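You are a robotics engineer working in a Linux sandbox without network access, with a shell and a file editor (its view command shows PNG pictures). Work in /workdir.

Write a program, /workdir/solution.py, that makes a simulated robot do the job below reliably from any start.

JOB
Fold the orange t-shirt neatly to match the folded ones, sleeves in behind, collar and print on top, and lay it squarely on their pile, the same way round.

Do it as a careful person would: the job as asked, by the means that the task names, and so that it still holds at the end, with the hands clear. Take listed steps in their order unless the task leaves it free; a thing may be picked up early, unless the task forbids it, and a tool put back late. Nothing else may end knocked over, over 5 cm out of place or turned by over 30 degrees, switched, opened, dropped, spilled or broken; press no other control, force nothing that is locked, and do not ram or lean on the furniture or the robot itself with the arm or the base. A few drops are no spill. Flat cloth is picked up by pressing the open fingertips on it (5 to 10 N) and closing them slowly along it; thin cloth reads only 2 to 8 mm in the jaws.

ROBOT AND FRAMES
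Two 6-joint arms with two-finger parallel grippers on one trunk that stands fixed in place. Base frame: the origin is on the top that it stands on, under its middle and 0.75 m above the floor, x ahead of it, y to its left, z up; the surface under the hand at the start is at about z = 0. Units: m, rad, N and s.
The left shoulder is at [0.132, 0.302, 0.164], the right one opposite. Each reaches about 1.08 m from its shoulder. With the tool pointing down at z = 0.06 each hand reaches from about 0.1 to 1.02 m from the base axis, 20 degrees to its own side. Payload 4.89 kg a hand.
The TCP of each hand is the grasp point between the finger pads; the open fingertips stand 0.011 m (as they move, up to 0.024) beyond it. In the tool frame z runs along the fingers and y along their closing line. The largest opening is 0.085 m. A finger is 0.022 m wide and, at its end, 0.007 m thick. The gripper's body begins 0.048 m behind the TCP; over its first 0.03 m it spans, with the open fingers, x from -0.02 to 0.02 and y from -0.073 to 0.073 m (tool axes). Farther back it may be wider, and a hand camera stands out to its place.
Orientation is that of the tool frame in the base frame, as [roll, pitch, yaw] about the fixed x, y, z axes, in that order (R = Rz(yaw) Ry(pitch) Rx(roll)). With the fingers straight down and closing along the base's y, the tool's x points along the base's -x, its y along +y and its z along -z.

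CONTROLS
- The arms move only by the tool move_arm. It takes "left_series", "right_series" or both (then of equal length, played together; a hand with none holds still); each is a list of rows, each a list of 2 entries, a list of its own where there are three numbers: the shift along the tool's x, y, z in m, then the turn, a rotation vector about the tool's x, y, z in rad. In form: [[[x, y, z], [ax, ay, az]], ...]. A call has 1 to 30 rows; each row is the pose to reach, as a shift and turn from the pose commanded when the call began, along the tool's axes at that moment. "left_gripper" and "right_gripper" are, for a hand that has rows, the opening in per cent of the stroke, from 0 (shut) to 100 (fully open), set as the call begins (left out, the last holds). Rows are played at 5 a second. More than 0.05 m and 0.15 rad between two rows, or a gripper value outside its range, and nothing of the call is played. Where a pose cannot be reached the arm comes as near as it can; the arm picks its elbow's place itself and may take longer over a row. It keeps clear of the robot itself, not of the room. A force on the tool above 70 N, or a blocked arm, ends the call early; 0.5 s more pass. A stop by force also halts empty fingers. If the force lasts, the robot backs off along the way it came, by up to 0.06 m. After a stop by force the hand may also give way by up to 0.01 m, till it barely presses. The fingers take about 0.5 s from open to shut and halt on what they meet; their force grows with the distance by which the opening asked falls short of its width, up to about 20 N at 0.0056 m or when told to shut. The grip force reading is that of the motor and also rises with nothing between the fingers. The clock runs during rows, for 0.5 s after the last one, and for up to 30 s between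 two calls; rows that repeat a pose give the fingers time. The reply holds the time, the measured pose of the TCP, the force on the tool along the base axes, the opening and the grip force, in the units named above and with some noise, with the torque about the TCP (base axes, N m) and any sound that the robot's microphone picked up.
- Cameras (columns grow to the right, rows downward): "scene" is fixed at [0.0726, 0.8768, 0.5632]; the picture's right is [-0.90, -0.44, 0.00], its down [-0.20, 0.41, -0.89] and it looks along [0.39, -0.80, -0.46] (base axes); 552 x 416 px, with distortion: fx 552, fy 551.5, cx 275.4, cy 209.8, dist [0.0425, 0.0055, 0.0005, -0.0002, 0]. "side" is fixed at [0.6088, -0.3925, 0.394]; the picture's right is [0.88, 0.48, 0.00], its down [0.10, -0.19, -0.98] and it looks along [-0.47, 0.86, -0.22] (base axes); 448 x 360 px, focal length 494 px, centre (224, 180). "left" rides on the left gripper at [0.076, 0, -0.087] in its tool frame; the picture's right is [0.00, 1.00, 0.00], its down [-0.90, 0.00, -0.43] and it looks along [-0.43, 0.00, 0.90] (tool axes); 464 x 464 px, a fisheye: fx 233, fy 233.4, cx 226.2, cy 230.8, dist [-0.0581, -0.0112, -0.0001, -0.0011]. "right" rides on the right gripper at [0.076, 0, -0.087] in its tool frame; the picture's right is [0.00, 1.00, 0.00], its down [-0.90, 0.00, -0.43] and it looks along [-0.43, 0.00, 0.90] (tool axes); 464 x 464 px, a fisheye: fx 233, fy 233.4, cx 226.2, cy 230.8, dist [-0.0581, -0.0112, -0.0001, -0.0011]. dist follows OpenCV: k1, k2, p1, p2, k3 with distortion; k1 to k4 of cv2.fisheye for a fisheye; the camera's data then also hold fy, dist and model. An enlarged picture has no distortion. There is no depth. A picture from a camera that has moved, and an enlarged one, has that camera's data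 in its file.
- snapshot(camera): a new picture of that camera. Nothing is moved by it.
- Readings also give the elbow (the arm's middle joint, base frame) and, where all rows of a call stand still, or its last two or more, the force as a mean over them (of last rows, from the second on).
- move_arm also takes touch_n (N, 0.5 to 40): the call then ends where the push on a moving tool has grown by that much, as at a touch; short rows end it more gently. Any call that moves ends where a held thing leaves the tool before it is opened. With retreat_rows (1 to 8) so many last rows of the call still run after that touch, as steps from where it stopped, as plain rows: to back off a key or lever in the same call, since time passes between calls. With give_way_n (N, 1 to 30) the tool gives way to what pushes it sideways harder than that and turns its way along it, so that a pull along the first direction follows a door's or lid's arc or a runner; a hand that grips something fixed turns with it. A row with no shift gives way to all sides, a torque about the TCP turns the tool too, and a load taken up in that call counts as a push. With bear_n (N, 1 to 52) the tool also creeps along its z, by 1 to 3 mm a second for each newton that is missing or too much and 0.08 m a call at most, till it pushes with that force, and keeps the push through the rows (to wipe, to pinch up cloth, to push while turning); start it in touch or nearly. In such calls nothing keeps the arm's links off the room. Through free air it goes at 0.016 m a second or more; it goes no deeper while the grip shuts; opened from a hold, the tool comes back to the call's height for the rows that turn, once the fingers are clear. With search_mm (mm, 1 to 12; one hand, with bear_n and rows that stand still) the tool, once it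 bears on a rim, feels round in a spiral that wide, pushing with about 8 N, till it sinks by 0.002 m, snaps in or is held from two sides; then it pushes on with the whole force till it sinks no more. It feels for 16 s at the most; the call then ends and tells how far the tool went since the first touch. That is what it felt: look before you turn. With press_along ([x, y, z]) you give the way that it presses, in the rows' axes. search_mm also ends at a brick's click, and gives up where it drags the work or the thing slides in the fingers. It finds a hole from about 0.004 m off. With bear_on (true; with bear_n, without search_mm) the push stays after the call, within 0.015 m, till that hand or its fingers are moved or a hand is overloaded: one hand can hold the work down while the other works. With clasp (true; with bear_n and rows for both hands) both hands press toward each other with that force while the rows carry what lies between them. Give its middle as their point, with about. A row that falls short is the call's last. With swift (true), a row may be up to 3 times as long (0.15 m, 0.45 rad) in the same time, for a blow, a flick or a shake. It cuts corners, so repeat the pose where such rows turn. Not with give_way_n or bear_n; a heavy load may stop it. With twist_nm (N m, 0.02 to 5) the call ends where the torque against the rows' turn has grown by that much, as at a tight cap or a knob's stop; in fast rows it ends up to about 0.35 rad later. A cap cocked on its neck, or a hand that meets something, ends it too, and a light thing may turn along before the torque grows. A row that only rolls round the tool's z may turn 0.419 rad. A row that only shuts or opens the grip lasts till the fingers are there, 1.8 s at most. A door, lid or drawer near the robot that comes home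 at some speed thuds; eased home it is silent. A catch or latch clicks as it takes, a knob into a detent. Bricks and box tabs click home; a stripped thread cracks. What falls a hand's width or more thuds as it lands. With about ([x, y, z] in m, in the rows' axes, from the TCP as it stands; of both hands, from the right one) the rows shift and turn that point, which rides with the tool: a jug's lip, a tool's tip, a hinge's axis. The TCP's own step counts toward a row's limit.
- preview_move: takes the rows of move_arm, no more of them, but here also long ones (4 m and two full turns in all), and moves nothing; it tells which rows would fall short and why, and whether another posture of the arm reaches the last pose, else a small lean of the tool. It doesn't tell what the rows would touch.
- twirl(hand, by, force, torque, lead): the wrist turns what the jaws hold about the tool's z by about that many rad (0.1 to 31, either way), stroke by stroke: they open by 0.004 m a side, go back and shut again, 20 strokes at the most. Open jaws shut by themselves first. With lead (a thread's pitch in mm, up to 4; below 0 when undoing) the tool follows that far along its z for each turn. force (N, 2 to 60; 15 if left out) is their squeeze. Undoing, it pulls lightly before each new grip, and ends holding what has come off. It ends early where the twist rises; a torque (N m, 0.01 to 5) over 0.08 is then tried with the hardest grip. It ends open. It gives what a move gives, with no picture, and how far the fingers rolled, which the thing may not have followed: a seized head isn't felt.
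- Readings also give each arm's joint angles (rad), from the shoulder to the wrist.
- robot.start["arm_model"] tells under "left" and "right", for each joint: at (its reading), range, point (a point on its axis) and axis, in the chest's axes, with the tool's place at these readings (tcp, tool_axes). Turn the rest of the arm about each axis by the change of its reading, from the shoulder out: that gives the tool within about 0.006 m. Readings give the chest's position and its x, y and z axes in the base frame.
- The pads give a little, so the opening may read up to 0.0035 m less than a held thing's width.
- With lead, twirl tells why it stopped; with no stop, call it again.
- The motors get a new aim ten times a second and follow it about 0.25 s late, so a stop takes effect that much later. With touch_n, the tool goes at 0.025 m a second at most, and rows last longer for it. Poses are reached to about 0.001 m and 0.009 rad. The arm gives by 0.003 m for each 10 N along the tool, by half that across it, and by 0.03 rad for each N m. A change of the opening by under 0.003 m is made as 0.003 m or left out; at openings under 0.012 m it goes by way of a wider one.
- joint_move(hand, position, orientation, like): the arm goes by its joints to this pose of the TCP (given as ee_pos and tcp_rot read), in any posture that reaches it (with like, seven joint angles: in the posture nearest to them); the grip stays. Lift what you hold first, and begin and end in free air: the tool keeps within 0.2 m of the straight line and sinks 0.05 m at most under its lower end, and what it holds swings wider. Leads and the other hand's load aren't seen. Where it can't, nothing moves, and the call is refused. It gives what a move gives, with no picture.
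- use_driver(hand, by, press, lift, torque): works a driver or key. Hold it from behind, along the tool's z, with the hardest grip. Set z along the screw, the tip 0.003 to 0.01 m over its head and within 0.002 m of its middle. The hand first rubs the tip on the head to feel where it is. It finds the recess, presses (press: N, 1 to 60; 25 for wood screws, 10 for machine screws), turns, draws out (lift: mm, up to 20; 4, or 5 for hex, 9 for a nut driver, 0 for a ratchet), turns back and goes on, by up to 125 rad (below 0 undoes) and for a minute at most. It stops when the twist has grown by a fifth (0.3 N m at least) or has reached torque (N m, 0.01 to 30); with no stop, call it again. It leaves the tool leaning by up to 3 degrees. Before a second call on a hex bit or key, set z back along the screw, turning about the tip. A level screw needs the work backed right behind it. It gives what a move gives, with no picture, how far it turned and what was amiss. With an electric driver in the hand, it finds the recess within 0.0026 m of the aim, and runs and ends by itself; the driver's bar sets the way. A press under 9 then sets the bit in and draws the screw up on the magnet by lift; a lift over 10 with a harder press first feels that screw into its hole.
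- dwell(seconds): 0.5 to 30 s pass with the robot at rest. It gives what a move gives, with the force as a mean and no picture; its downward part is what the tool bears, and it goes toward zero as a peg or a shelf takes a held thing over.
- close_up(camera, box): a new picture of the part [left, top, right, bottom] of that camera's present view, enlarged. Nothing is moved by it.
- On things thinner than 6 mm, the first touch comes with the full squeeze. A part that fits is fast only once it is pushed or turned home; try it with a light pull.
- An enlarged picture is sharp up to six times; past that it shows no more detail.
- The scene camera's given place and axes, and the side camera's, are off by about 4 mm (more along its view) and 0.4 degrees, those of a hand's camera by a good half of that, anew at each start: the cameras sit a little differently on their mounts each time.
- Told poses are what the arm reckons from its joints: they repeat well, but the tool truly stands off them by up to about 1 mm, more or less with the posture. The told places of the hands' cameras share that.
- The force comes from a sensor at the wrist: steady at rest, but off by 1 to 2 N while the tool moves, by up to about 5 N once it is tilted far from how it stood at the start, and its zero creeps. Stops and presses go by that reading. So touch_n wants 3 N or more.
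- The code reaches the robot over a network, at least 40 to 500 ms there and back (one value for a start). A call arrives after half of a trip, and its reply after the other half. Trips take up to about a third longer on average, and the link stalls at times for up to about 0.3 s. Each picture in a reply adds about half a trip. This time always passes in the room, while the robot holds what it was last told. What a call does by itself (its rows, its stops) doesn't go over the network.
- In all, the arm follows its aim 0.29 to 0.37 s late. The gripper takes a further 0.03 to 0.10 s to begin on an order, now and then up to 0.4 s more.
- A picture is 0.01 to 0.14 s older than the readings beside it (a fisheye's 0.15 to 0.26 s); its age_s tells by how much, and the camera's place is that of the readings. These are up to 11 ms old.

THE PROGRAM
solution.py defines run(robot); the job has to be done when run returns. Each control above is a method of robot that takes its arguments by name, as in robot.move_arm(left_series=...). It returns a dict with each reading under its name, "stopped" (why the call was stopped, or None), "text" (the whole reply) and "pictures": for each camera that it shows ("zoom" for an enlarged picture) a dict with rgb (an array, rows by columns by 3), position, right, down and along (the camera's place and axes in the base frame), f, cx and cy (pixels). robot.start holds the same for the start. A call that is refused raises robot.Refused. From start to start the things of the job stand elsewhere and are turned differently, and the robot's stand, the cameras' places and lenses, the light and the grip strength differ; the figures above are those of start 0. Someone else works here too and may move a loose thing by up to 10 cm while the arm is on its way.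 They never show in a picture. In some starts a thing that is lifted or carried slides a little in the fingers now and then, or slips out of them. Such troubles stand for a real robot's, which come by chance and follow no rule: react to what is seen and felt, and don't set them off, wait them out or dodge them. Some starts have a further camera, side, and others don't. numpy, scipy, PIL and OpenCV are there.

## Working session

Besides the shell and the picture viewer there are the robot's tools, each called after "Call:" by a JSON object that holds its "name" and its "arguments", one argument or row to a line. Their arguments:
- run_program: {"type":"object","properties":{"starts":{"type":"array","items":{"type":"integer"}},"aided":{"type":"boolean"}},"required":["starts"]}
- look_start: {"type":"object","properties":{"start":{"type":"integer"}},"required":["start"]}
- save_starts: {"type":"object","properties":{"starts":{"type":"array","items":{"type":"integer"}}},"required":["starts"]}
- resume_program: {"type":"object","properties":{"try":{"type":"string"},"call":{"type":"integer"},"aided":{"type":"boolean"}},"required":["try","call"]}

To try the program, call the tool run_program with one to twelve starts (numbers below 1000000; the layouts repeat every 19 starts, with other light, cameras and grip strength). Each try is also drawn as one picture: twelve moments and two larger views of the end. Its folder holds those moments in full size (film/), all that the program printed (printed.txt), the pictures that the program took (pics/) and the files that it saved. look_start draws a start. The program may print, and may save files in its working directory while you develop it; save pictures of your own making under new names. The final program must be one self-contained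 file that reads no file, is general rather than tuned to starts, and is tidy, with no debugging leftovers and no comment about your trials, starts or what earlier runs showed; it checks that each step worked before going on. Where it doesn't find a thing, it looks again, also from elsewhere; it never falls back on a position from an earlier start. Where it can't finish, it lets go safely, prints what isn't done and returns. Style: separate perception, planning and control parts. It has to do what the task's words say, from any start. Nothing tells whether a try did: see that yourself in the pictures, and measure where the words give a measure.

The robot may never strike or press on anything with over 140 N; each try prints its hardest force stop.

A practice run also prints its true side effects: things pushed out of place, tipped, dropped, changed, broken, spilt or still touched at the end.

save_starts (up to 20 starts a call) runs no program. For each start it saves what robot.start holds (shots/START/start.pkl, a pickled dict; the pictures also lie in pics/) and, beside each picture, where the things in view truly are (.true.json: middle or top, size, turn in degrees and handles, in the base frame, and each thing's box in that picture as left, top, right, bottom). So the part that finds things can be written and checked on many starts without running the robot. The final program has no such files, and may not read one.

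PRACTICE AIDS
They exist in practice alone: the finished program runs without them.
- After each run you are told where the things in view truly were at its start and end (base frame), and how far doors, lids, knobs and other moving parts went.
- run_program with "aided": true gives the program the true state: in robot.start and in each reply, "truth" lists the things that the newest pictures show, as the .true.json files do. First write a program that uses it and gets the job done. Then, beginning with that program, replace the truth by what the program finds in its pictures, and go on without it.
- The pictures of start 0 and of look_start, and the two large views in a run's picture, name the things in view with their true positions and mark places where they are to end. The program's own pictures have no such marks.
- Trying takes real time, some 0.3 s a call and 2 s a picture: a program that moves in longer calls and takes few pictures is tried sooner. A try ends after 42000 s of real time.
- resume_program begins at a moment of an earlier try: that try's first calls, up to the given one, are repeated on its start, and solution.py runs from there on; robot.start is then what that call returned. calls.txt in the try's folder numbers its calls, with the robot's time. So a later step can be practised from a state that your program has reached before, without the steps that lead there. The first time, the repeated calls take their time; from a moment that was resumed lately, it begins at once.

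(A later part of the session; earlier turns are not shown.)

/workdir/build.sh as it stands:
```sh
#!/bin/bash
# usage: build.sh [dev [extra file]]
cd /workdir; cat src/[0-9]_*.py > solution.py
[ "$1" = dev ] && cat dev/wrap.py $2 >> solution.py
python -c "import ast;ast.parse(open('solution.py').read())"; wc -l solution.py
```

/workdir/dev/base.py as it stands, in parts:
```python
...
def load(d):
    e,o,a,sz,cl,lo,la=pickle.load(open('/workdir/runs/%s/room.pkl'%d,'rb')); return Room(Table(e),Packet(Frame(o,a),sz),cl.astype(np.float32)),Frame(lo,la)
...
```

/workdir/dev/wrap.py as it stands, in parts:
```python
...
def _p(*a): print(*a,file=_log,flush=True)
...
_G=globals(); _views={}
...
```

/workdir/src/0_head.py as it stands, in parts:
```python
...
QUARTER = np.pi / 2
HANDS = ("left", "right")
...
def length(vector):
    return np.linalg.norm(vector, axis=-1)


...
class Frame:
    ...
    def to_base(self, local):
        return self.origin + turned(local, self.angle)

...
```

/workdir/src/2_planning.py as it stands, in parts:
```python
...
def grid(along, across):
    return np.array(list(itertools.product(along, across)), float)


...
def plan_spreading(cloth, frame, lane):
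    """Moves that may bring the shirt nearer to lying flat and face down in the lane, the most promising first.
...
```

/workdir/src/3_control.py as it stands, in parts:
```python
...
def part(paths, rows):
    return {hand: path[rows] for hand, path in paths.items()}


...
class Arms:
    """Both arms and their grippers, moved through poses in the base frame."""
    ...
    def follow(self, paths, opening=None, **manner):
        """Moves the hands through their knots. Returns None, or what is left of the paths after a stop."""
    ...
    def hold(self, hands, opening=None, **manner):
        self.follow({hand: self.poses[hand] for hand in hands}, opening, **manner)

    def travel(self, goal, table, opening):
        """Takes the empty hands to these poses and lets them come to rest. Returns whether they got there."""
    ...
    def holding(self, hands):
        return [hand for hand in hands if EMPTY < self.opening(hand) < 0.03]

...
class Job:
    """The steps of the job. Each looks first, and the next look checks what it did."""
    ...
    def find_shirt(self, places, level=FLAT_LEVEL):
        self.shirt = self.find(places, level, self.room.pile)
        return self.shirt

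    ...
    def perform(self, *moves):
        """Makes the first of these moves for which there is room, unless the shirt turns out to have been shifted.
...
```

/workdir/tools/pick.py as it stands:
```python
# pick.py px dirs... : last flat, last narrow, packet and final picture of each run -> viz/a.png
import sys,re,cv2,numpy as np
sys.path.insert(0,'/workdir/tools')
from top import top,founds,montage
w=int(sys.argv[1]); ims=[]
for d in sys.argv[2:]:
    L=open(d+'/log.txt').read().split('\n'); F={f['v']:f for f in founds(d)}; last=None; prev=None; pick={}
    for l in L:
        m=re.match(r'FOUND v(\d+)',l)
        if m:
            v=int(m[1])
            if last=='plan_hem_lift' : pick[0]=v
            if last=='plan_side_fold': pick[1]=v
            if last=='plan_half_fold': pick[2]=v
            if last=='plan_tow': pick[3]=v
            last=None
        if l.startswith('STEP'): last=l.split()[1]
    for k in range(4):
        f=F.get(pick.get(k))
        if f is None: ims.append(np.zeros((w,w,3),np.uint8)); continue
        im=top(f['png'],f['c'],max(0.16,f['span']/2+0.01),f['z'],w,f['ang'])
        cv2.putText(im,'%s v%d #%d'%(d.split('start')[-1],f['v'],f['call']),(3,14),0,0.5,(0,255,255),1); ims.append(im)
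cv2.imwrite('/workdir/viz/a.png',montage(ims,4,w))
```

```bash
cd /workdir; for r in runs/023_start*; do echo $(basename $r) $(grep '^TRUTH' $r/log.txt | sed -E 's/TRUTH c \[[^,]*, [^,]*, ([^]]*)\].* open ([^ ]*) top (.*)/\1|\2|\3/' | tail -9); done; python - <<'EOF'
import json
j=json.load(open('/workdir/shots/0/pics/000_scene.true.json'))
for t in (j if isinstance(j,list) else j.get('things',j)):
    if 'shirt' in t['name']: print(t)
EOF
```

```text
023_start247 0.01|0.55|0.048 0.006|0.85|0.04 0.007|0.65|0.039 0.009|0.5|0.039 0.015|0.25|0.048 0.015|0.26|0.04 0.015|0.26|0.04 0.058|0.24|0.081 0.058|0.24|0.082
023_start250 0.007|0.65|0.038 0.009|0.5|0.045 0.016|0.24|0.053 0.016|0.26|0.044 0.016|0.26|0.044 0.016|0.25|0.043 0.015|0.26|0.042 0.058|0.24|0.092 0.058|0.24|0.091
023_start254 0.012|0.57|0.068 0.005|0.87|0.035 0.007|0.68|0.035 0.008|0.5|0.041 0.016|0.25|0.049 0.016|0.27|0.049 0.016|0.27|0.049 0.058|0.25|0.085 0.057|0.26|0.084
023_start258 0.008|0.73|0.032 0.01|0.7|0.037 0.017|0.38|0.064 0.021|0.31|0.078 0.013|0.58|0.061 0.006|0.88|0.032 0.006|0.85|0.032 0.012|0.6|0.05 0.012|0.6|0.05
023_start259 0.01|0.63|0.046 0.005|0.92|0.027 0.007|0.66|0.036 0.008|0.52|0.035 0.016|0.28|0.041 0.016|0.27|0.041 0.016|0.27|0.041 0.056|0.25|0.083 0.055|0.26|0.079
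023_start261 0.01|0.63|0.056 0.005|0.88|0.029 0.007|0.69|0.037 0.008|0.5|0.037 0.015|0.26|0.047 0.015|0.27|0.044 0.015|0.27|0.044 0.057|0.25|0.087 0.056|0.26|0.088
023_start268 0.01|0.61|0.047 0.005|0.9|0.031 0.007|0.66|0.039 0.008|0.51|0.039 0.016|0.24|0.045 0.015|0.27|0.038 0.015|0.27|0.038 0.056|0.24|0.088 0.056|0.25|0.081
023_start270 0.007|0.68|0.037 0.008|0.5|0.036 0.017|0.25|0.052 0.016|0.26|0.043 0.016|0.26|0.043 0.016|0.24|0.049 0.015|0.25|0.042 0.057|0.24|0.087 0.056|0.25|0.084
023_start274 0.006|0.67|0.035 0.008|0.5|0.038 0.016|0.26|0.05 0.015|0.26|0.043 0.015|0.26|0.043 0.014|0.25|0.05 0.014|0.26|0.043 0.056|0.25|0.083 0.057|0.26|0.084
023_start281 0.034|0.18|0.113 0.034|0.18|0.113 0.021|0.3|0.063 0.01|0.6|0.055 0.005|0.93|0.03 0.007|0.66|0.039 0.008|0.51|0.036
023_start283 0.008|0.68|0.062 0.005|0.87|0.037 0.006|0.65|0.037 0.008|0.51|0.034 0.015|0.26|0.049 0.015|0.27|0.04 0.015|0.27|0.04 0.056|0.25|0.087 0.055|0.26|0.086
023_start284 0.01|0.63|0.057 0.004|0.93|0.039 0.006|0.68|0.039 0.008|0.51|0.042 0.014|0.26|0.049 0.014|0.27|0.035 0.014|0.27|0.035 0.056|0.26|0.087 0.055|0.26|0.079
{'name': 'orange t-shirt', 'centre': [0.285, 0.34, 0.034], 'corners': [[0.237, 0.27, 0.008], [0.349, 0.259, 0.011], [0.326, 0.431, 0.007], [0.214, 0.434, 0.003]], 'top_z': 0.113, 'own_corners': [[0.365, 0.335, 0.001], [0.293, 0.332, 0.001], [0.243, 0.441, 0.001], [0.331, 0.273, 0.001]], 'lies_open': 0.18, 'neck': [0.206, 0.361, 0.01], 'box': [245, 305, 366, 420]}
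```

```bash
cd /workdir; export OMP_NUM_THREADS=1 OPENBLAS_NUM_THREADS=1
cat > dev/v4.py <<'EOF'
_S=int(_os.getcwd().split('start')[-1])
_V=VARIANTS.get(_S,{})
# forced turn-over
_spread0=Job.spread
def _spread(s):
    f=_spread0(s)
    if _V.pop('turn',None):
        _p('FORCE turn-over'); fu=_G['is_face_up']; _G['is_face_up']=lambda *a:True
        m=plan_spreading(s.shirt,f,s.lane); _G['is_face_up']=fu
        s.perform(*m); s.find_shirt(s.lane.to_base(grid((0,0.44),(-0.23,0.23)))); return _spread0(s)
    return f
Job.spread=_spread
# letting go in mid-carry
_cur=[None]; _carry0=Arms.carry
def _carry(s,carry,move,table):
    _cur[0]=move.name; return _carry0(s,carry,move,table)
Arms.carry=_carry
_convey0=Arms.convey
def _convey(s,paths,all_hands=False):
    if _cur[0] in _V:
        share,which=_V.pop(_cur[0]); n=len(next(iter(paths.values()))); k=max(1,int(n*share)); _p('FORCE drop',_cur[0],k,n)
        s.follow(part(paths,slice(k))); hs=[list(paths)[i] for i in which]
        s.follow({h:[s.poses[h]]*2 for h in hs},0.04); s.follow({h:s.poses[h]+(0,0,0.03,0,0,0) for h in hs}); s.hold(hs,0.0)
        if all_hands or not s.holding(paths): return False
        _convey0(s,part(paths,slice(k,None)),all_hands); return False
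    return _convey0(s,paths,all_hands)
Arms.convey=_convey
_check0=Job.check_stack
def _check(s):
    _check0(s)
    if _V.get('pat'):
        f=s.room.pile.frame; a=s.arms; h=min(HANDS,key=lambda h:length(a.poses[h][:2]-f.origin)); y=a.poses[h][3]; y=f.angle+QUARTER+np.pi*round((y-f.angle-QUARTER)/np.pi)
        P=lambda u,v,z:np.array([*f.to_base((u,v)),z,y,0,0]); pts=grid((-0.075,-0.01,0.06),(-0.03,0.03))
        a.travel({h:P(*pts[0],0.13)},s.table,0.07); _p('PAT')
        for u,v in pts:
            a.follow({h:[P(u,v,0.115),P(u,v,0.085),P(u,v,0.064),P(u,v,0.064)]}); a.follow({h:[P(u,v,0.115)]})
        _check0(s)
Job.check_stack=_check
EOF
cat > dev/b24.py <<'EOF'
VARIANTS={285:{'turn':1},287:{'turn':1},290:{'plan_hem_lift':(0.4,[0])},294:{'plan_half_fold':(0.45,[1])},298:{'plan_side_fold':(0.5,[0]),'pat':1},299:{'plan_tow':(0.75,[0])},297:{'pat':1},0:{'turn':1,'pat':1,'plan_half_fold':(0.45,[1])}}
EOF
./build.sh dev "dev/b24.py dev/v4.py"; timeout 200 python dev/mock.py 0; grep -v '^  ' /tmp/mock_start0/log.txt | cut -c1-120 | grep -v '^FIT\|^FOUND\|^CARRY' | head -40
```

```text
1510 solution.py
Not done: the shirt could not be spread flat.
53 s real, t=591
Mon Dec 28 18:23:39 2026
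TABLE ['90:0.501', '180:0.125', '-0:0.689w']
PACKET None
PACKET ([0.108, -0.222], -20.4, [0.208, 0.171])
LANE [0.523, 0.215] -127
STEP plan_draw_out after #9 t=8
STEP plan_corner_lift after #19 t=27
STEP plan_hem_lift after #31 t=47
FORCE turn-over
STEP plan_corner_lift after #42 t=68
STEP plan_hem_lift after #54 t=88
STEP plan_corner_lift after #65 t=108
STEP plan_corner_lift after #77 t=129
STEP plan_corner_lift after #89 t=149
STEP plan_corner_lift after #101 t=170
STEP plan_corner_lift after #113 t=191
STEP plan_corner_lift after #125 t=211
STEP plan_corner_lift after #137 t=232
STEP plan_corner_lift after #153 t=256
STEP plan_corner_lift after #165 t=277
STEP plan_corner_lift after #177 t=297
STEP plan_corner_lift after #189 t=318
STEP plan_corner_lift after #201 t=339
STEP plan_corner_lift after #213 t=359
STEP plan_corner_lift after #225 t=380
STEP plan_corner_lift after #237 t=400
STEP plan_corner_lift after #253 t=425
STEP plan_corner_lift after #265 t=445
STEP plan_corner_lift after #277 t=466
STEP plan_corner_lift after #289 t=486
STEP plan_corner_lift after #301 t=507
STEP plan_corner_lift after #313 t=528
STEP plan_corner_lift after #325 t=548
STEP plan_corner_lift after #337 t=569
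```

Call:
{"name": "run_program", "arguments": {
  "starts": [285,287,288,289,290,292,293,294,297,298,299,300],
  "aided": true
}}

```text
start 285: the program ran to its end; ended at 234 s after 106 calls; force stops 0; side effects: none; picture: runs/024_start285/film.png
truly, at the start (base frame, m): orange t-shirt middle [0.285, 0.34, 0.034], its own corners (two of the hem, then the upper outer ends) [[0.365, 0.335, 0.001], [0.293, 0.332, 0.001], [0.243, 0.441, 0.001], [0.331, 0.273, 0.001]], the middle of its top edge [0.206, 0.361, 0.01], 18% lying open; window handle middle [0.779, 0.006, 0.377], turned to 0.0 degrees (shut 0.0, open 90.0)
truly, at the end (base frame, m): orange t-shirt middle [0.109, -0.236, 0.059], its own corners (two of the hem, then the upper outer ends) [[0.227, -0.231, 0.046], [0.175, -0.321, 0.057], [0.087, -0.247, 0.062], [0.173, -0.181, 0.056]], the middle of its top edge [0.208, -0.25, 0.068], 22% lying open; folded orange t-shirt middle [0.114, -0.224, 0.031], turned -111.0 degrees; folded orange t-shirt middle [0.121, -0.223, 0.01], turned -112.0 degrees; red plug middle [0.212, -0.441, 0.007], turned 90.0 degrees; red plug middle [0.212, -0.483, 0.007], turned 90.0 degrees
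truly, parts that move: window handle turns from 0 (shut) to 90 (open) degrees: 0 at the start, 0 to 0 on the way, 0 at the end; window sash turns from 0 (shut) to 80 (open) degrees: 0 at the start, 0 to 0 on the way, 0 at the end; synthesizer tune knob turns from 0 (shut) to 270 (open) degrees: 135 at the start, 135 to 135 on the way, 135 at the end; synthesizer speed knob turns from 0 (shut) to 270 (open) degrees: 135 at the start, 135 to 135 on the way, 135 at the end; synthesizer decay knob turns from 0 (shut) to 270 (open) degrees: 135 at the start, 135 to 135 on the way, 135 at the end
3066 s real, t=234

start 287: the program ran to its end; ended at 283 s after 106 calls; force stops 0; side effects: none; picture: runs/024_start287/film.png
truly, at the start (base frame, m): orange t-shirt middle [0.333, 0.105, 0.034], its own corners (two of the hem, then the upper outer ends) [[0.399, 0.06, 0.001], [0.335, 0.094, 0.001], [0.349, 0.213, 0.001], [0.338, 0.024, 0.001]], the middle of its top edge [0.275, 0.164, 0.009], 18% lying open; window handle middle [0.414, -0.405, 0.377], turned to 0.0 degrees (shut 0.0, open 90.0)
truly, at the end (base frame, m): orange t-shirt middle [-0.25, -0.021, 0.056], its own corners (two of the hem, then the upper outer ends) [[-0.137, -0.024, 0.048], [-0.196, -0.125, 0.065], [-0.285, -0.08, 0.057], [-0.263, -0.044, 0.048]], the middle of its top edge [-0.16, -0.061, 0.049], 27% lying open; folded orange t-shirt middle [-0.232, -0.031, 0.031], turned -117.0 degrees; folded orange t-shirt middle [-0.223, -0.032, 0.01], turned -118.0 degrees; red plug middle [-0.304, -0.32, 0.007], turned 45.0 degrees; red plug middle [-0.333, -0.35, 0.007], turned 45.0 degrees
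truly, parts that move: window handle turns from 0 (shut) to 90 (open) degrees: 0 at the start, 0 to 0 on the way, 0 at the end
4111 s real, t=282

start 288: the program ran to its end; ended at 222 s after 91 calls; force stops 0; side effects: none; picture: runs/024_start288/film.png
truly, at the start (base frame, m): orange t-shirt middle [0.36, 0.197, 0.034], its own corners (two of the hem, then the upper outer ends) [[0.409, 0.135, 0.001], [0.359, 0.186, 0.001], [0.407, 0.296, 0.001], [0.34, 0.118, 0.001]], the middle of its top edge [0.322, 0.27, 0.01], 18% lying open; window handle middle [0.414, -0.334, 0.377], turned to 0.0 degrees (shut 0.0, open 90.0)
truly, at the end (base frame, m): orange t-shirt middle [-0.243, -0.02, 0.057], its own corners (two of the hem, then the upper outer ends) [[-0.138, -0.079, 0.054], [-0.227, -0.118, 0.061], [-0.292, -0.067, 0.05], [-0.247, -0.016, 0.058]], the middle of its top edge [-0.198, -0.094, 0.065], 25% lying open; folded orange t-shirt middle [-0.223, -0.031, 0.031], turned -139.0 degrees; folded orange t-shirt middle [-0.22, -0.037, 0.01], turned -140.0 degrees; window handle middle [0.414, -0.334, 0.377], turned to 0.0 degrees (shut 0.0, open 90.0); red plug middle [-0.304, -0.249, 0.007], turned 45.0 degrees; red plug middle [-0.333, -0.279, 0.007], turned 45.0 degrees; red patch lead middle [-0.227, -0.356, 0.003]; green plug middle [-0.362, -0.308, 0.007], turned 45.0 degrees
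truly, parts that move: window handle turns from 0 (shut) to 90 (open) degrees: 0 at the start, 0 to 0 on the way, 0 at the end; window sash turns from 0 (shut) to 80 (open) degrees: 0 at the start, 0 to 0 on the way, 0 at the end; synthesizer tune knob turns from 0 (shut) to 270 (open) degrees: 135 at the start, 135 to 135 on the way, 135 at the end; synthesizer speed knob turns from 0 (shut) to 270 (open) degrees: 135 at the start, 135 to 135 on the way, 135 at the end; synthesizer decay knob turns from 0 (shut) to 270 (open) degrees: 135 at the start, 135 to 135 on the way, 135 at the end
2977 s real, t=222

start 289: the program ran to its end; ended at 263 s after 104 calls; force stops 0; side effects: none; picture: runs/024_start289/film.png
truly, at the start (base frame, m): orange t-shirt middle [0.344, 0.172, 0.034], its own corners (two of the hem, then the upper outer ends) [[0.401, 0.116, 0.001], [0.345, 0.16, 0.001], [0.379, 0.275, 0.001], [0.335, 0.091, 0.001]], the middle of its top edge [0.298, 0.24, 0.01], 18% lying open; window handle middle [0.414, -0.334, 0.377], turned to 0.0 degrees (shut 0.0, open 90.0)
truly, at the end (base frame, m): orange t-shirt middle [-0.242, -0.008, 0.056], its own corners (two of the hem, then the upper outer ends) [[-0.142, -0.063, 0.061], [-0.272, -0.156, 0.006], [-0.321, -0.011, 0.071], [-0.249, 0.001, 0.049]], the middle of its top edge [-0.205, -0.082, 0.047], 27% lying open; folded orange t-shirt middle [-0.239, -0.012, 0.031], turned -141.0 degrees; folded orange t-shirt middle [-0.238, -0.021, 0.01], turned -143.0 degrees; red plug middle [-0.304, -0.249, 0.007], turned 45.0 degrees; red plug middle [-0.333, -0.279, 0.007], turned 45.0 degrees; green plug middle [-0.362, -0.308, 0.007], turned 45.0 degrees;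 red patch lead middle [-0.227, -0.356, 0.003]
truly, parts that move: window handle turns from 0 (shut) to 90 (open) degrees: 0 at the start, 0 to 0 on the way, 0 at the end; window sash turns from 0 (shut) to 80 (open) degrees: 0 at the start, 0 to 0 on the way, 0 at the end; synthesizer tune knob turns from 0 (shut) to 270 (open) degrees: 135 at the start, 135 to 135 on the way, 135 at the end; synthesizer speed knob turns from 0 (shut) to 270 (open) degrees: 135 at the start, 135 to 135 on the way, 135 at the end; synthesizer decay knob turns from 0 (shut) to 270 (open) degrees: 135 at the start, 135 to 135 on the way, 135 at the end
3590 s real, t=263

start 290: the program ran to its end; ended at 420 s after 178 calls; force stops 0; side effects: none; picture: runs/024_start290/film.png
truly, at the start (base frame, m): orange t-shirt middle [0.396, 0.334, 0.034], its own corners (two of the hem, then the upper outer ends) [[0.467, 0.37, 0.001], [0.406, 0.331, 0.001], [0.308, 0.4, 0.001], [0.469, 0.3, 0.001]], the middle of its top edge [0.316, 0.312, 0.01], 18% lying open; window handle middle [0.779, 0.006, 0.377], turned to 0.0 degrees (shut 0.0, open 90.0)
truly, at the end (base frame, m): orange t-shirt middle [0.102, -0.214, 0.06], its own corners (two of the hem, then the upper outer ends) [[0.217, -0.229, 0.045], [0.166, -0.299, 0.055], [0.097, -0.225, 0.047], [0.115, -0.175, 0.072]], the middle of its top edge [0.179, -0.256, 0.056], 23% lying open; folded orange t-shirt middle [0.101, -0.192, 0.031], turned -116.0 degrees; folded orange t-shirt middle [0.112, -0.193, 0.01], turned -116.0 degrees; red plug middle [0.212, -0.441, 0.007], turned 90.0 degrees
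truly, parts that move: window handle turns from 0 (shut) to 90 (open) degrees: 0 at the start, 0 to 0 on the way, 0 at the end; window sash turns from 0 (shut) to 80 (open) degrees: 0 at the start, 0 to 0 on the way, 0 at the end; synthesizer tune knob turns from 0 (shut) to 270 (open) degrees: 135 at the start, 135 to 135 on the way, 135 at the end
5586 s real, t=420

start 292: the program ran to its end; ended at 668 s after 304 calls; force stops 0; side effects: none; picture: runs/024_start292/film.png
truly, at the start (base frame, m): orange t-shirt middle [0.245, 0.155, 0.034], its own corners (two of the hem, then the upper outer ends) [[0.301, 0.099, 0.001], [0.245, 0.144, 0.001], [0.28, 0.259, 0.001], [0.235, 0.075, 0.001]], the middle of its top edge [0.198, 0.224, 0.01], 18% lying open
truly, at the end (base frame, m): orange t-shirt middle [0.315, -0.038, 0.007], its own corners (two of the hem, then the upper outer ends) [[0.351, 0.216, 0.011], [0.538, 0.065, 0.002], [0.349, -0.197, 0.001], [0.139, -0.077, 0.02]], the middle of its top edge [0.221, -0.219, 0.01], 75% lying open
truly, parts that move: window handle turns from 0 (shut) to 90 (open) degrees: 0 at the start, 0 to 0 on the way, 0 at the end; window sash turns from 0 (shut) to 80 (open) degrees: 0 at the start, 0 to 0 on the way, 0 at the end
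Not done: the shirt could not be spread flat.
6978 s real, t=668

start 293: the program ran to its end; ended at 249 s after 96 calls; force stops 0; side effects: none; picture: runs/024_start293/film.png
truly, at the start (base frame, m): orange t-shirt middle [0.34, 0.191, 0.034], its own corners (two of the hem, then the upper outer ends) [[0.389, 0.128, 0.001], [0.34, 0.18, 0.001], [0.389, 0.289, 0.001], [0.32, 0.112, 0.001]], the middle of its top edge [0.304, 0.265, 0.009], 18% lying open
truly, at the end (base frame, m): orange t-shirt middle [-0.224, -0.106, 0.058], its own corners (two of the hem, then the upper outer ends) [[-0.124, -0.158, 0.027], [-0.174, -0.194, 0.049], [-0.26, -0.146, 0.05], [-0.225, -0.086, 0.064]], the middle of its top edge [-0.151, -0.164, 0.06], 22% lying open; folded orange t-shirt middle [-0.217, -0.066, 0.031], turned -135.0 degrees; folded orange t-shirt middle [-0.199, -0.1, 0.01], turned -135.0 degrees; red plug middle [-0.304, -0.32, 0.007], turned 45.0 degrees
truly, parts that move: window handle turns from 0 (shut) to 90 (open) degrees: 0 at the start, 0 to 0 on the way, 0 at the end; window sash turns from 0 (shut) to 80 (open) degrees: 0 at the start, 0 to 0 on the way, 0 at the end
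3480 s real, t=249

start 294: the program ran to its end; ended at 561 s after 242 calls; force stops 0; side effects: none; picture: runs/024_start294/film.png
truly, at the start (base frame, m): orange t-shirt middle [0.306, 0.127, 0.034], its own corners (two of the hem, then the upper outer ends) [[0.349, 0.06, 0.001], [0.304, 0.116, 0.001], [0.363, 0.22, 0.001], [0.279, 0.051, 0.001]], the middle of its top edge [0.276, 0.204, 0.009], 18% lying open
truly, at the end (base frame, m): orange t-shirt middle [-0.215, -0.064, 0.055], its own corners (two of the hem, then the upper outer ends) [[-0.124, -0.073, 0.06], [-0.157, -0.15, 0.055], [-0.18, -0.042, 0.053], [-0.204, -0.009, 0.05]], the middle of its top edge [-0.128, -0.111, 0.048], 26% lying open; folded orange t-shirt middle [-0.216, -0.064, 0.031], turned -116.0 degrees; folded orange t-shirt middle [-0.206, -0.065, 0.01], turned -118.0 degrees; red plug middle [-0.304, -0.32, 0.007], turned 45.0 degrees
truly, parts that move: window handle turns from 0 (shut) to 90 (open) degrees: 0 at the start, 0 to 0 on the way, 0 at the end; window sash turns from 0 (shut) to 80 (open) degrees: 0 at the start, 0 to 0 on the way, 0 at the end
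6840 s real, t=560

start 297: the program ran to its end; ended at 294 s after 116 calls; force stops 1, the hardest at 70 N; side effects: none; picture: runs/024_start297/film.png
truly, at the start (base frame, m): orange t-shirt middle [0.449, 0.492, 0.034], its own corners (two of the hem, then the upper outer ends) [[0.526, 0.512, 0.001], [0.459, 0.487, 0.001], [0.378, 0.575, 0.001], [0.514, 0.442, 0.001]], the middle of its top edge [0.367, 0.487, 0.01], 18% lying open; folded orange t-shirt middle [0.185, -0.069, 0.031], turned -89.0 degrees; folded orange t-shirt middle [0.193, -0.067, 0.01], turned -90.0 degrees
truly, at the end (base frame, m): orange t-shirt middle [0.182, -0.084, 0.055], its own corners (two of the hem, then the upper outer ends) [[0.293, -0.058, 0.049], [0.284, -0.143, 0.048], [0.176, -0.129, 0.051], [0.168, -0.023, 0.052]], the middle of its top edge [0.283, -0.1, 0.049], 27% lying open; folded orange t-shirt middle [0.187, -0.068, 0.031], turned -89.0 degrees; folded orange t-shirt middle [0.193, -0.067, 0.01], turned -90.0 degrees; red plug middle [0.262, -0.291, 0.007], turned 90.0 degrees; red plug middle [0.262, -0.333, 0.007], turned 90.0 degrees; green plug middle [0.262, -0.374, 0.007], turned 90.0 degrees; red patch lead middle [0.391, -0.312, 0.003]; green plug middle [0.262, -0.416, 0.007], turned 90.0 degrees; green patch lead middle [0.391, -0.395, 0.003]
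truly, parts that move: synthesizer tune knob turns from 0 (shut) to 270 (open) degrees: 135 at the start, 135 to 135 on the way, 135 at the end; window sash turns from 0 (shut) to 80 (open) degrees: 0 at the start, 0 to 0 on the way, 0 at the end; synthesizer speed knob turns from 0 (shut) to 270 (open) degrees: 135 at the start, 135 to 135 on the way, 135 at the end; window handle turns from 0 (shut) to 90 (open) degrees: 0 at the start, 0 to 0 on the way, 0 at the end
Not done: the shirt does not lie squarely on the pile.
4177 s real, t=294

start 298: the program ran to its end; ended at 203 s after 104 calls; force stops 0; side effects: none; picture: runs/024_start298/film.png
truly, at the start (base frame, m): orange t-shirt middle [0.273, 0.338, 0.034], its own corners (two of the hem, then the upper outer ends) [[0.346, 0.368, 0.001], [0.283, 0.334, 0.001], [0.19, 0.41, 0.001], [0.344, 0.298, 0.001]], the middle of its top edge [0.192, 0.321, 0.01], 18% lying open; window handle middle [0.779, 0.006, 0.377], turned to 0.0 degrees (shut 0.0, open 90.0)
truly, at the end (base frame, m): orange t-shirt middle [0.131, -0.209, 0.058], its own corners (two of the hem, then the upper outer ends) [[0.229, -0.194, 0.052], [0.199, -0.276, 0.05], [0.124, -0.222, 0.051], [0.136, -0.238, 0.046]], the middle of its top edge [0.234, -0.235, 0.049], 25% lying open; folded orange t-shirt middle [0.135, -0.206, 0.031], turned -110.0 degrees; folded orange t-shirt middle [0.141, -0.206, 0.01], turned -112.0 degrees; red plug middle [0.212, -0.441, 0.007], turned 90.0 degrees; red plug middle [0.212, -0.483, 0.007], turned 90.0 degrees; green plug middle [0.212, -0.524, 0.007], turned 90.0 degrees
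truly, parts that move: window handle turns from 0 (shut) to 90 (open) degrees: 0 at the start, 0 to 0 on the way, 0 at the end; window sash turns from 0 (shut) to 80 (open) degrees: 0 at the start, 0 to 0 on the way, 0 at the end; synthesizer tune knob turns from 0 (shut) to 270 (open) degrees: 135 at the start, 135 to 135 on the way, 135 at the end; synthesizer speed knob turns from 0 (shut) to 270 (open) degrees: 135 at the start, 135 to 135 on the way, 135 at the end
2586 s real, t=203

start 299: the program ran to its end; ended at 204 s after 87 calls; force stops 0; side effects: none; picture: runs/024_start299/film.png
truly, at the start (base frame, m): orange t-shirt middle [0.335, 0.188, 0.034], its own corners (two of the hem, then the upper outer ends) [[0.392, 0.133, 0.001], [0.335, 0.177, 0.001], [0.368, 0.293, 0.001], [0.326, 0.108, 0.001]], the middle of its top edge [0.287, 0.256, 0.01], 18% lying open
truly, at the end (base frame, m): orange t-shirt middle [-0.084, -0.165, 0.015], its own corners (two of the hem, then the upper outer ends) [[0.035, -0.178, 0.008], [-0.038, -0.262, 0.017], [-0.091, -0.206, 0.009], [-0.104, -0.191, 0.009]], the middle of its top edge [-0.014, -0.227, 0.011], 25% lying open; folded orange t-shirt middle [-0.234, -0.04, 0.031], turned -125.0 degrees; folded orange t-shirt middle [-0.222, -0.04, 0.01], turned -126.0 degrees
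truly, parts that move: window handle turns from 0 (shut) to 90 (open) degrees: 0 at the start, 0 to 0 on the way, 0 at the end
Not done: the folded shirt came apart on its way to the pile.
3195 s real, t=204

start 300: the program ran to its end; ended at 260 s after 94 calls; force stops 0; side effects: none; picture: runs/024_start300/film.png
truly, at the start (base frame, m): orange t-shirt middle [0.347, 0.184, 0.034], its own corners (two of the hem, then the upper outer ends) [[0.399, 0.123, 0.001], [0.347, 0.173, 0.001], [0.39, 0.284, 0.001], [0.331, 0.104, 0.001]], the middle of its top edge [0.306, 0.256, 0.01], 18% lying open; window handle middle [0.414, -0.334, 0.377], turned to 0.0 degrees (shut 0.0, open 90.0)
truly, at the end (base frame, m): orange t-shirt middle [-0.209, -0.047, 0.057], its own corners (two of the hem, then the upper outer ends) [[-0.122, -0.096, 0.053], [-0.172, -0.131, 0.052], [-0.243, -0.089, 0.051], [-0.221, -0.078, 0.051]], the middle of its top edge [-0.154, -0.136, 0.051], 23% lying open; folded orange t-shirt middle [-0.198, -0.055, 0.031], turned -144.0 degrees; folded orange t-shirt middle [-0.197, -0.065, 0.01], turned -146.0 degrees; window handle middle [0.414, -0.334, 0.377], turned to 0.0 degrees (shut 0.0, open 90.0); red plug middle [-0.304, -0.249, 0.007], turned 45.0 degrees; red plug middle [-0.333, -0.279, 0.007], turned 45.0 degrees; red patch lead middle [-0.227, -0.356, 0.003]; green plug middle [-0.362, -0.308, 0.007], turned 45.0 degrees; green plug middle [-0.392, -0.337, 0.007], turned 45.0 degrees
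truly, parts that move: window handle turns from 0 (shut) to 90 (open) degrees: 0 at the start, 0 to 0 on the way, 0 at the end; window sash turns from 0 (shut) to 80 (open) degrees: 0 at the start, 0 to 0 on the way, 0 at the end; synthesizer tune knob turns from 0 (shut) to 270 (open) degrees: 135 at the start, 135 to 135 on the way, 135 at the end; synthesizer speed knob turns from 0 (shut) to 270 (open) degrees: 135 at the start, 135 to 135 on the way, 135 at the end; synthesizer decay knob turns from 0 (shut) to 270 (open) degrees: 135 at the start, 135 to 135 on the way, 135 at the end
4151 s real, t=259
```

```bash
cd /workdir; export OMP_NUM_THREADS=1 OPENBLAS_NUM_THREADS=1; ls -d runs/024_* | tr '\n' ' '; echo; python tools/score.py runs/024_start*; for r in runs/024_start*; do echo $(basename $r | cut -c10-) $(grep -h '^STEP\|^FORCE\|^TROUBLE\|^MOVED\|^RETREAT\|STOP the held\|left the tool\|^PAT' $r/log.txt | sed -E 's/STEP plan_([a-z]+)_?[a-z]* .*/\1/; s/FORCE ([a-z-]+).*/[F-\1]/; s/TROUBLE in ([a-z_]+).*/[T-\1]/; s/.*left the tool.*/[SLIP]/'); done
```

```text
runs/024_start285 runs/024_start287 runs/024_start288 runs/024_start289 runs/024_start290 runs/024_start292 runs/024_start293 runs/024_start294 runs/024_start297 runs/024_start298 runs/024_start299 runs/024_start300 
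024  285 L0  legs 1 size [0.204 0.201] print +0.024 | match 0.74 shift [-0.004  0.002] angle  +1 corner 0.016 out 0.016 | turn -77
024  287 L2  legs 1 size [0.196 0.194] print -0.006 | match 0.83 shift [-0.012  0.005] angle  +3 corner 0.025 out 0.019 | turn -87
024  288 L3  legs 2 size [0.2   0.183] print -0.010 | match 0.85 shift [-0.002 -0.004] angle  +2 corner 0.008 out 0.009 | turn -50
024  289 L4  legs 2 size [0.194 0.182] print +0.006 | match 0.60 shift [ 0.002 -0.   ] angle  -1 corner 0.007 out 0.026 | turn -46
024  290 L5  legs 1 size [0.201 0.196] print -0.002 | match 0.82 shift [-0.002 -0.004] angle  -6 corner 0.023 out 0.025 | turn -79
024_start292 -
024  293 L8  legs 2 size [0.205 0.199] print -0.006 | match 0.73 shift [-0.008 -0.008] angle  -1 corner 0.021 out 0.031 | turn -68
024  294 L9  legs 1 size [0.205 0.188] print -0.006 | match 0.63 shift [-0.002 -0.   ] angle  +3 corner 0.012 out 0.019 | turn -74
024  297 L12 legs 1 size [0.201 0.184] print -0.008 | match 0.77 shift [-0.01  -0.017] angle  -6 corner 0.033 out 0.038 | turn -102
024  298 L13 legs 2 size [0.213 0.195] print +0.002 | match 0.78 shift [ 0.006 -0.008] angle  +1 corner 0.014 out 0.018 | turn -1
024  299 L14 legs 1 size [0.201 0.184] print -0.004 | match 0.91 shift [ 0.026 -0.006] angle  +1 corner 0.031 out 0.203 | turn -81
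024  300 L15 legs 2 size [0.209 0.182] print -0.010 | match 0.90 shift [-0.006 -0.004] angle  -1 corner 0.008 out 0.007 | turn -63
285 draw corner hem [F-turn-over] corner corner side side half tow
287 draw corner hem [F-turn-over] corner corner side side half tow
288 draw corner hem side side half tow tow
289 draw corner hem side side side half tow tow
290 draw corner hem [F-drop] corner hem corner hem hem corner corner hem side side half tow
292 draw corner hem side [T-plan_carry] hem [SLIP] corner corner [T-grasp] corner [T-grasp] corner [T-grasp] corner [T-grasp] corner [T-grasp] corner [T-grasp] corner [T-grasp] corner corner hem [SLIP] corner corner corner hem
293 draw corner hem side side half tow tow
294 draw corner hem side side half [F-drop] hem hem [SLIP] corner corner corner corner [SLIP] corner corner corner hem side side half tow
297 draw corner hem side side [T-grasp] hem side side side MOVED? half tow
298 draw corner hem side [F-drop] side half tow RETREAT RETREAT PAT
299 draw corner hem side side half tow [F-drop]
300 draw corner hem side side half tow tow
```

```bash
cd /workdir; export OMP_NUM_THREADS=1 OPENBLAS_NUM_THREADS=1; python tools/pick.py 300 runs/024_start{288,289,293,300,297}
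```

```text
(no output)
```

View /workdir/viz/a.png

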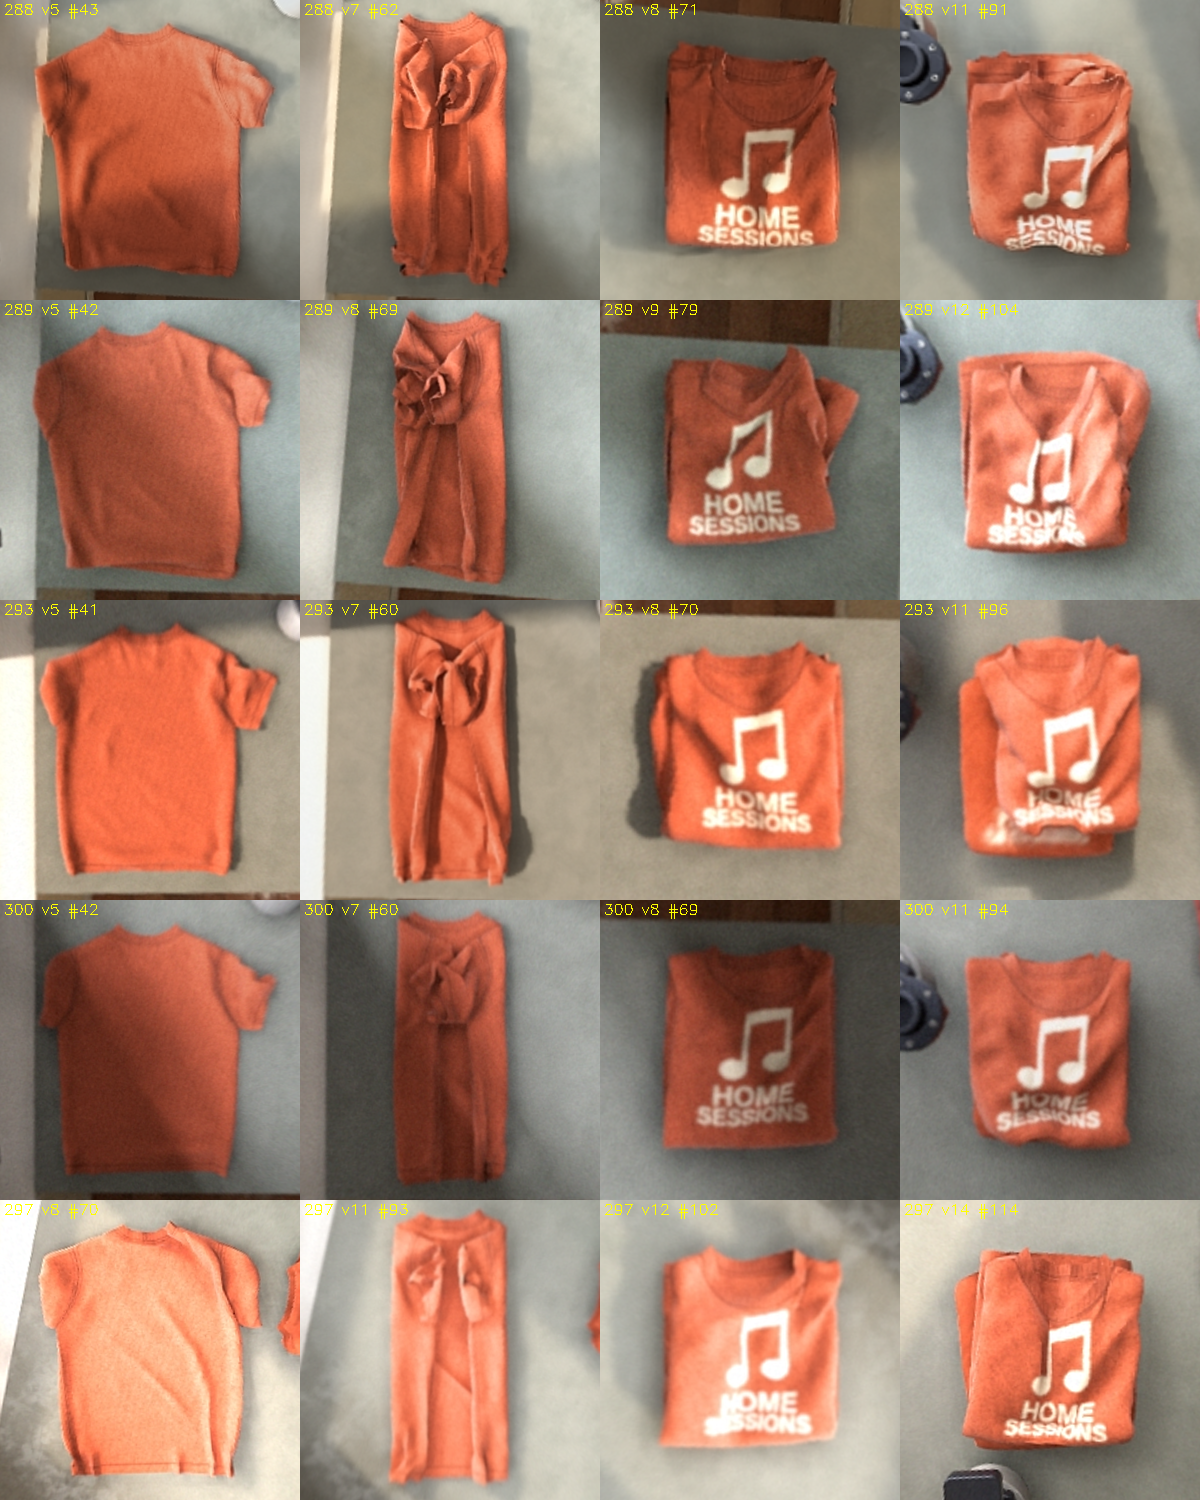

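```bash
cd /workdir; cat > tools/lg.sh <<'EOF'
#!/bin/bash
# lg.sh run first_call last_call : compact log between two calls
awk -v a=$2 -v b=$3 '{ if (match($0,/^  #[0-9]+/)) n=substr($0,4,RLENGTH-3)+0; if (n>=a && n<=b) print }' /workdir/runs/$1/log.txt | grep -v '^TRUTH\|^PILE\|^  view\|^  transit' | sed -E 's/ t=[0-9.]+ \([0-9]+s\)//; s/(left|right)_gripper/g/; s/, /,/g; s/ +/ /g' | cut -c1-${4:-200}
EOF
chmod +x tools/lg.sh; echo 292; tools/lg.sh 024_start292 40 62; echo 297; tools/lg.sh 024_start297 51 60; echo 293;  grep -h '^PILE\|^PACKET\|^STEP' runs/024_start293/log.txt | uniq | cut -c1-100 | tr '\n' ';'
```

```text
292
 #40 n=1 g=0.0 l [0.256,0.155,0.027] o=0.0036 F=[1.0,-1.9,3.2] r [0.453,-0.018,0.027] o=0.0043 F=[-2.2,1.6,2.7] 
 #41 n=30 l [0.204,0.058,0.219] o=0.0036 F=[2.6,-2.4,-0.5] r [0.417,-0.106,0.216] o=0.0043 F=[-2.7,2.2,-0.1] 
 #42 n=7 l [0.33,0.207,0.031] o=0.0036 F=[0.2,-1.1,0.4] r [0.529,0.054,0.03] o=0.0043 F=[-1.3,-0.3,-0.2] 
 #43 n=1 g=35.3 l [0.33,0.208,0.031] o=0.0295 F=[-0.2,-0.6,0.2] r [0.529,0.054,0.03] o=0.0304 F=[-0.6,-0.4,-0.1] 
 #44 n=3 l [0.345,0.22,0.13] o=0.0295 F=[-0.4,-0.4,-0.4] r [0.538,0.073,0.131] o=0.0304 F=[0.1,0.0,-1.1] 
 #45 n=11 g=58.8 l [0.397,0.31,0.418] o=0.0496 F=[-0.4,-0.6,-0.7] r [0.299,0.053,0.445] o=0.0504 F=[0.0,0.2,-0.8] 
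FOUND v05 #46 c=[0.306,-0.031] area=0.138 span=0.500 unseen=0.00 white=0
FIT () [0.439,0.139] -127.7 misfit 0.004
FIT () [0.439,0.139] -127.6 misfit 0.005
STEP plan_side_fold after #46 t=129
CARRY cost 1.6 gap 0.022 cpu 0.4 l [0.54,0.045] yaw -128 lean [0.0,0.0] r [0.385,-0.201] yaw 52 lean [-0.18,-0.24]
 #47 n=12 g=41.2 l [0.54,0.045,0.114] o=0.0348 F=[-0.3,0.0,0.0] r [0.381,-0.196,0.115] o=0.0352 F=[-1.5,1.2,-0.2] 
 #49 n=4 g=41.2 l [0.54,0.045,0.025] o=0.0352 F=[-1.4,-0.1,7.4] r [0.385,-0.201,0.028] o=0.0355 F=[-2.0,0.2,6.7] 
 #50 n=1 g=0.0 l [0.54,0.046,0.027] o=0.0067 F=[-1.7,0.7,6.5] r [0.385,-0.2,0.029] o=0.0084 F=[-2.5,0.6,6.8] 
 #51 n=11 l [0.468,0.101,0.035] o=0.0036 F=[-0.4,-1.1,0.1] r [0.274,-0.106,0.035] o=0.0048 F=[-0.8,0.4,0.5] 
 #52 n=1 g=35.3 l [0.468,0.101,0.035] o=0.0295 F=[-0.5,-1.2,0.4] r [0.273,-0.106,0.035] o=0.0300 F=[-0.8,0.2,-0.2] 
 #53 n=3 l [0.452,0.113,0.135] o=0.0295 F=[-0.5,-0.9,-0.3] r [0.258,-0.094,0.136] o=0.0300 F=[-0.7,-0.1,-1.0] 
 #54 n=9 g=58.8 l [0.587,0.169,0.418] o=0.0504 F=[-0.1,-0.4,-0.5] r [0.35,0.045,0.352] o=0.0499 F=[-0.2,-0.2,-0.6] 
FOUND v06 #55 c=[0.283,-0.007] area=0.106 span=0.481 unseen=0.01 white=0
FIT {1} [0.451,0.133] -129.7 misfit 0.003
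TROUBLE in plan_carry : the arms have no room to handle the shirt where it lies
 #56 n=1 g=58.8 l [0.586,0.169,0.418] o=0.0504 F=[0.0,-0.3,-0.6] r [0.35,0.045,0.352] o=0.0499 F=[-0.3,-0.3,-0.7] 
 #57 n=1 l [0.586,0.169,0.418] o=0.0504 F=[-0.3,-0.3,-0.5] r [0.35,0.045,0.352] o=0.0499 F=[-0.1,-0.3,-0.6] 
 #58 n=11 g=58.8 l [0.586,0.169,0.418] o=0.0504 F=[-0.2,-0.6,-0.5] r [0.244,0.053,0.337] o=0.0499 F=[0.7,-0.6,-0.2] 
FOUND v07 #59 c=[0.284,-0.008] area=0.106 span=0.483 unseen=0.00 white=0
FIT () [0.431,0.151] -128.7 misfit 0.048
FIT () [0.134,-0.145] 42.2 misfit 0.040
STEP plan_hem_lift after #59 t=155
CARRY cost 0.8 gap 0.024 cpu 0.5 r [0.493,0.093] yaw 52 lean [0.0,0.0] l [0.343,0.211] yaw -128 lean [0.0,0.0]
 #60 n=21 g=47.1 l [0.343,0.211,0.115] o=0.0404 F=[-0.1,-0.4,0.3] r [0.493,0.092,0.114] o=0.0400 F=[-0.4,-0.4,0.0] 
 #62 n=3 g=47.1 l [0.343,0.211,0.025] o=0.0408 F=[-0.2,-0.1,7.2] r [0.493,0.092,0.027] o=0.0404 F=[-2.2,-2.0,9.2] 
297
 #51 n=10 g=58.8 l [0.513,0.418,0.418] o=0.0497 F=[-0.1,0.5,0.3] r [0.48,0.152,0.349] o=0.0501 F=[-0.1,-0.3,0.0] 
FOUND v06 #52 c=[0.465,0.062] area=0.106 span=0.480 unseen=0.00 white=51
FIT {1} [0.471,0.283] -79.5 misfit 0.008
STEP plan_side_fold after #52 t=145
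CARRY cost 0.0 gap 0.052 cpu 0.3 l [0.341,0.245] yaw -78 lean [0.0,0.0] r [0.307,-0.102] yaw 102 lean [0.0,0.0]
 #53 n=11 g=41.2 l [0.342,0.245,0.115] o=0.0348 F=[0.1,0.4,0.8] r [0.307,-0.101,0.115] o=0.0352 F=[0.0,0.0,0.4] 
 #55 n=3 g=41.2 l [0.342,0.244,0.062] o=0.0348 F=[-0.5,0.8,0.3] r [0.308,-0.101,0.063] o=0.0352 F=[-0.1,-0.1,0.5] STOP stopped in row 3 (right hand): the force on the tool passed its limit at 70 N (th
TROUBLE in grasp : a hand was stopped on its way
 #56 n=1 g=58.8 l [0.342,0.244,0.063] o=0.0497 F=[-0.1,1.0,0.2] r [0.308,-0.101,0.063] o=0.0501 F=[-0.1,-0.4,-0.1] 
 #57 n=3 l [0.343,0.244,0.181] o=0.0497 F=[0.2,0.8,0.6] r [0.308,-0.1,0.18] o=0.0501 F=[-0.2,-0.5,-0.2] 
 #58 n=11 g=58.8 l [0.542,0.064,0.354] o=0.0497 F=[0.3,1.3,0.2] r [0.309,-0.098,0.42] o=0.0501 F=[0.3,0.1,-0.2] 
FOUND v07 #59 c=[0.463,0.056] area=0.108 span=0.480 unseen=0.00 white=0
FIT () [0.431,0.272] -77.4 misfit 0.045
FIT () [0.465,-0.142] 92.0 misfit 0.044
STEP plan_hem_lift after #59 t=158
CARRY cost 2.6 gap 0.022 cpu 1.0 r [0.532,0.277] yaw 100 lean [0.0,0.0] l [0.343,0.243] yaw -80 lean [0.0,0.0]
 #60 n=24 g=47.1 l [0.34,0.245,0.12] o=0.0396 F=[-0.1,1.0,0.7] r [0.53,0.278,0.112] o=0.0400 F=[-0.6,-0.1,0.1] 
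293
PACKET None;PILE {'centre': [-0.206, -0.097, 0.031]};PILE {'centre': [-0.198, -0.102, 0.01]};PACKET ([-0.213, -0.092], -43.2, [0.21, 0.176]);STEP plan_draw_out after #9 t=14;STEP plan_corner_lift after #19 t=64;STEP plan_hem_lift after #30 t=96;STEP plan_side_fold after #41 t=124;STEP plan_side_fold after #51 t=143;STEP plan_half_fold after #60 t=161;PACKET ([0.445, 0.048], 46.4, [0.205, 0.199]);PILE {'centre': [-0.206, -0.097, 0.031]};PILE {'centre': [-0.198, -0.102, 0.01]};PACKET ([-0.209, -0.097], -43.2, [0.21, 0.176]);STEP plan_tow after #72 t=190;PACKET ([-0.036, -0.27], 24.5, [0.204, 0.199]);STEP plan_tow after #85 t=221;PILE {'centre': [-0.217, -0.066, 0.031]};PILE {'centre': [-0.199, -0.1, 0.01]};PACKET ([-0.22, -0.086], -44.6, [0.231, 0.192]);
```

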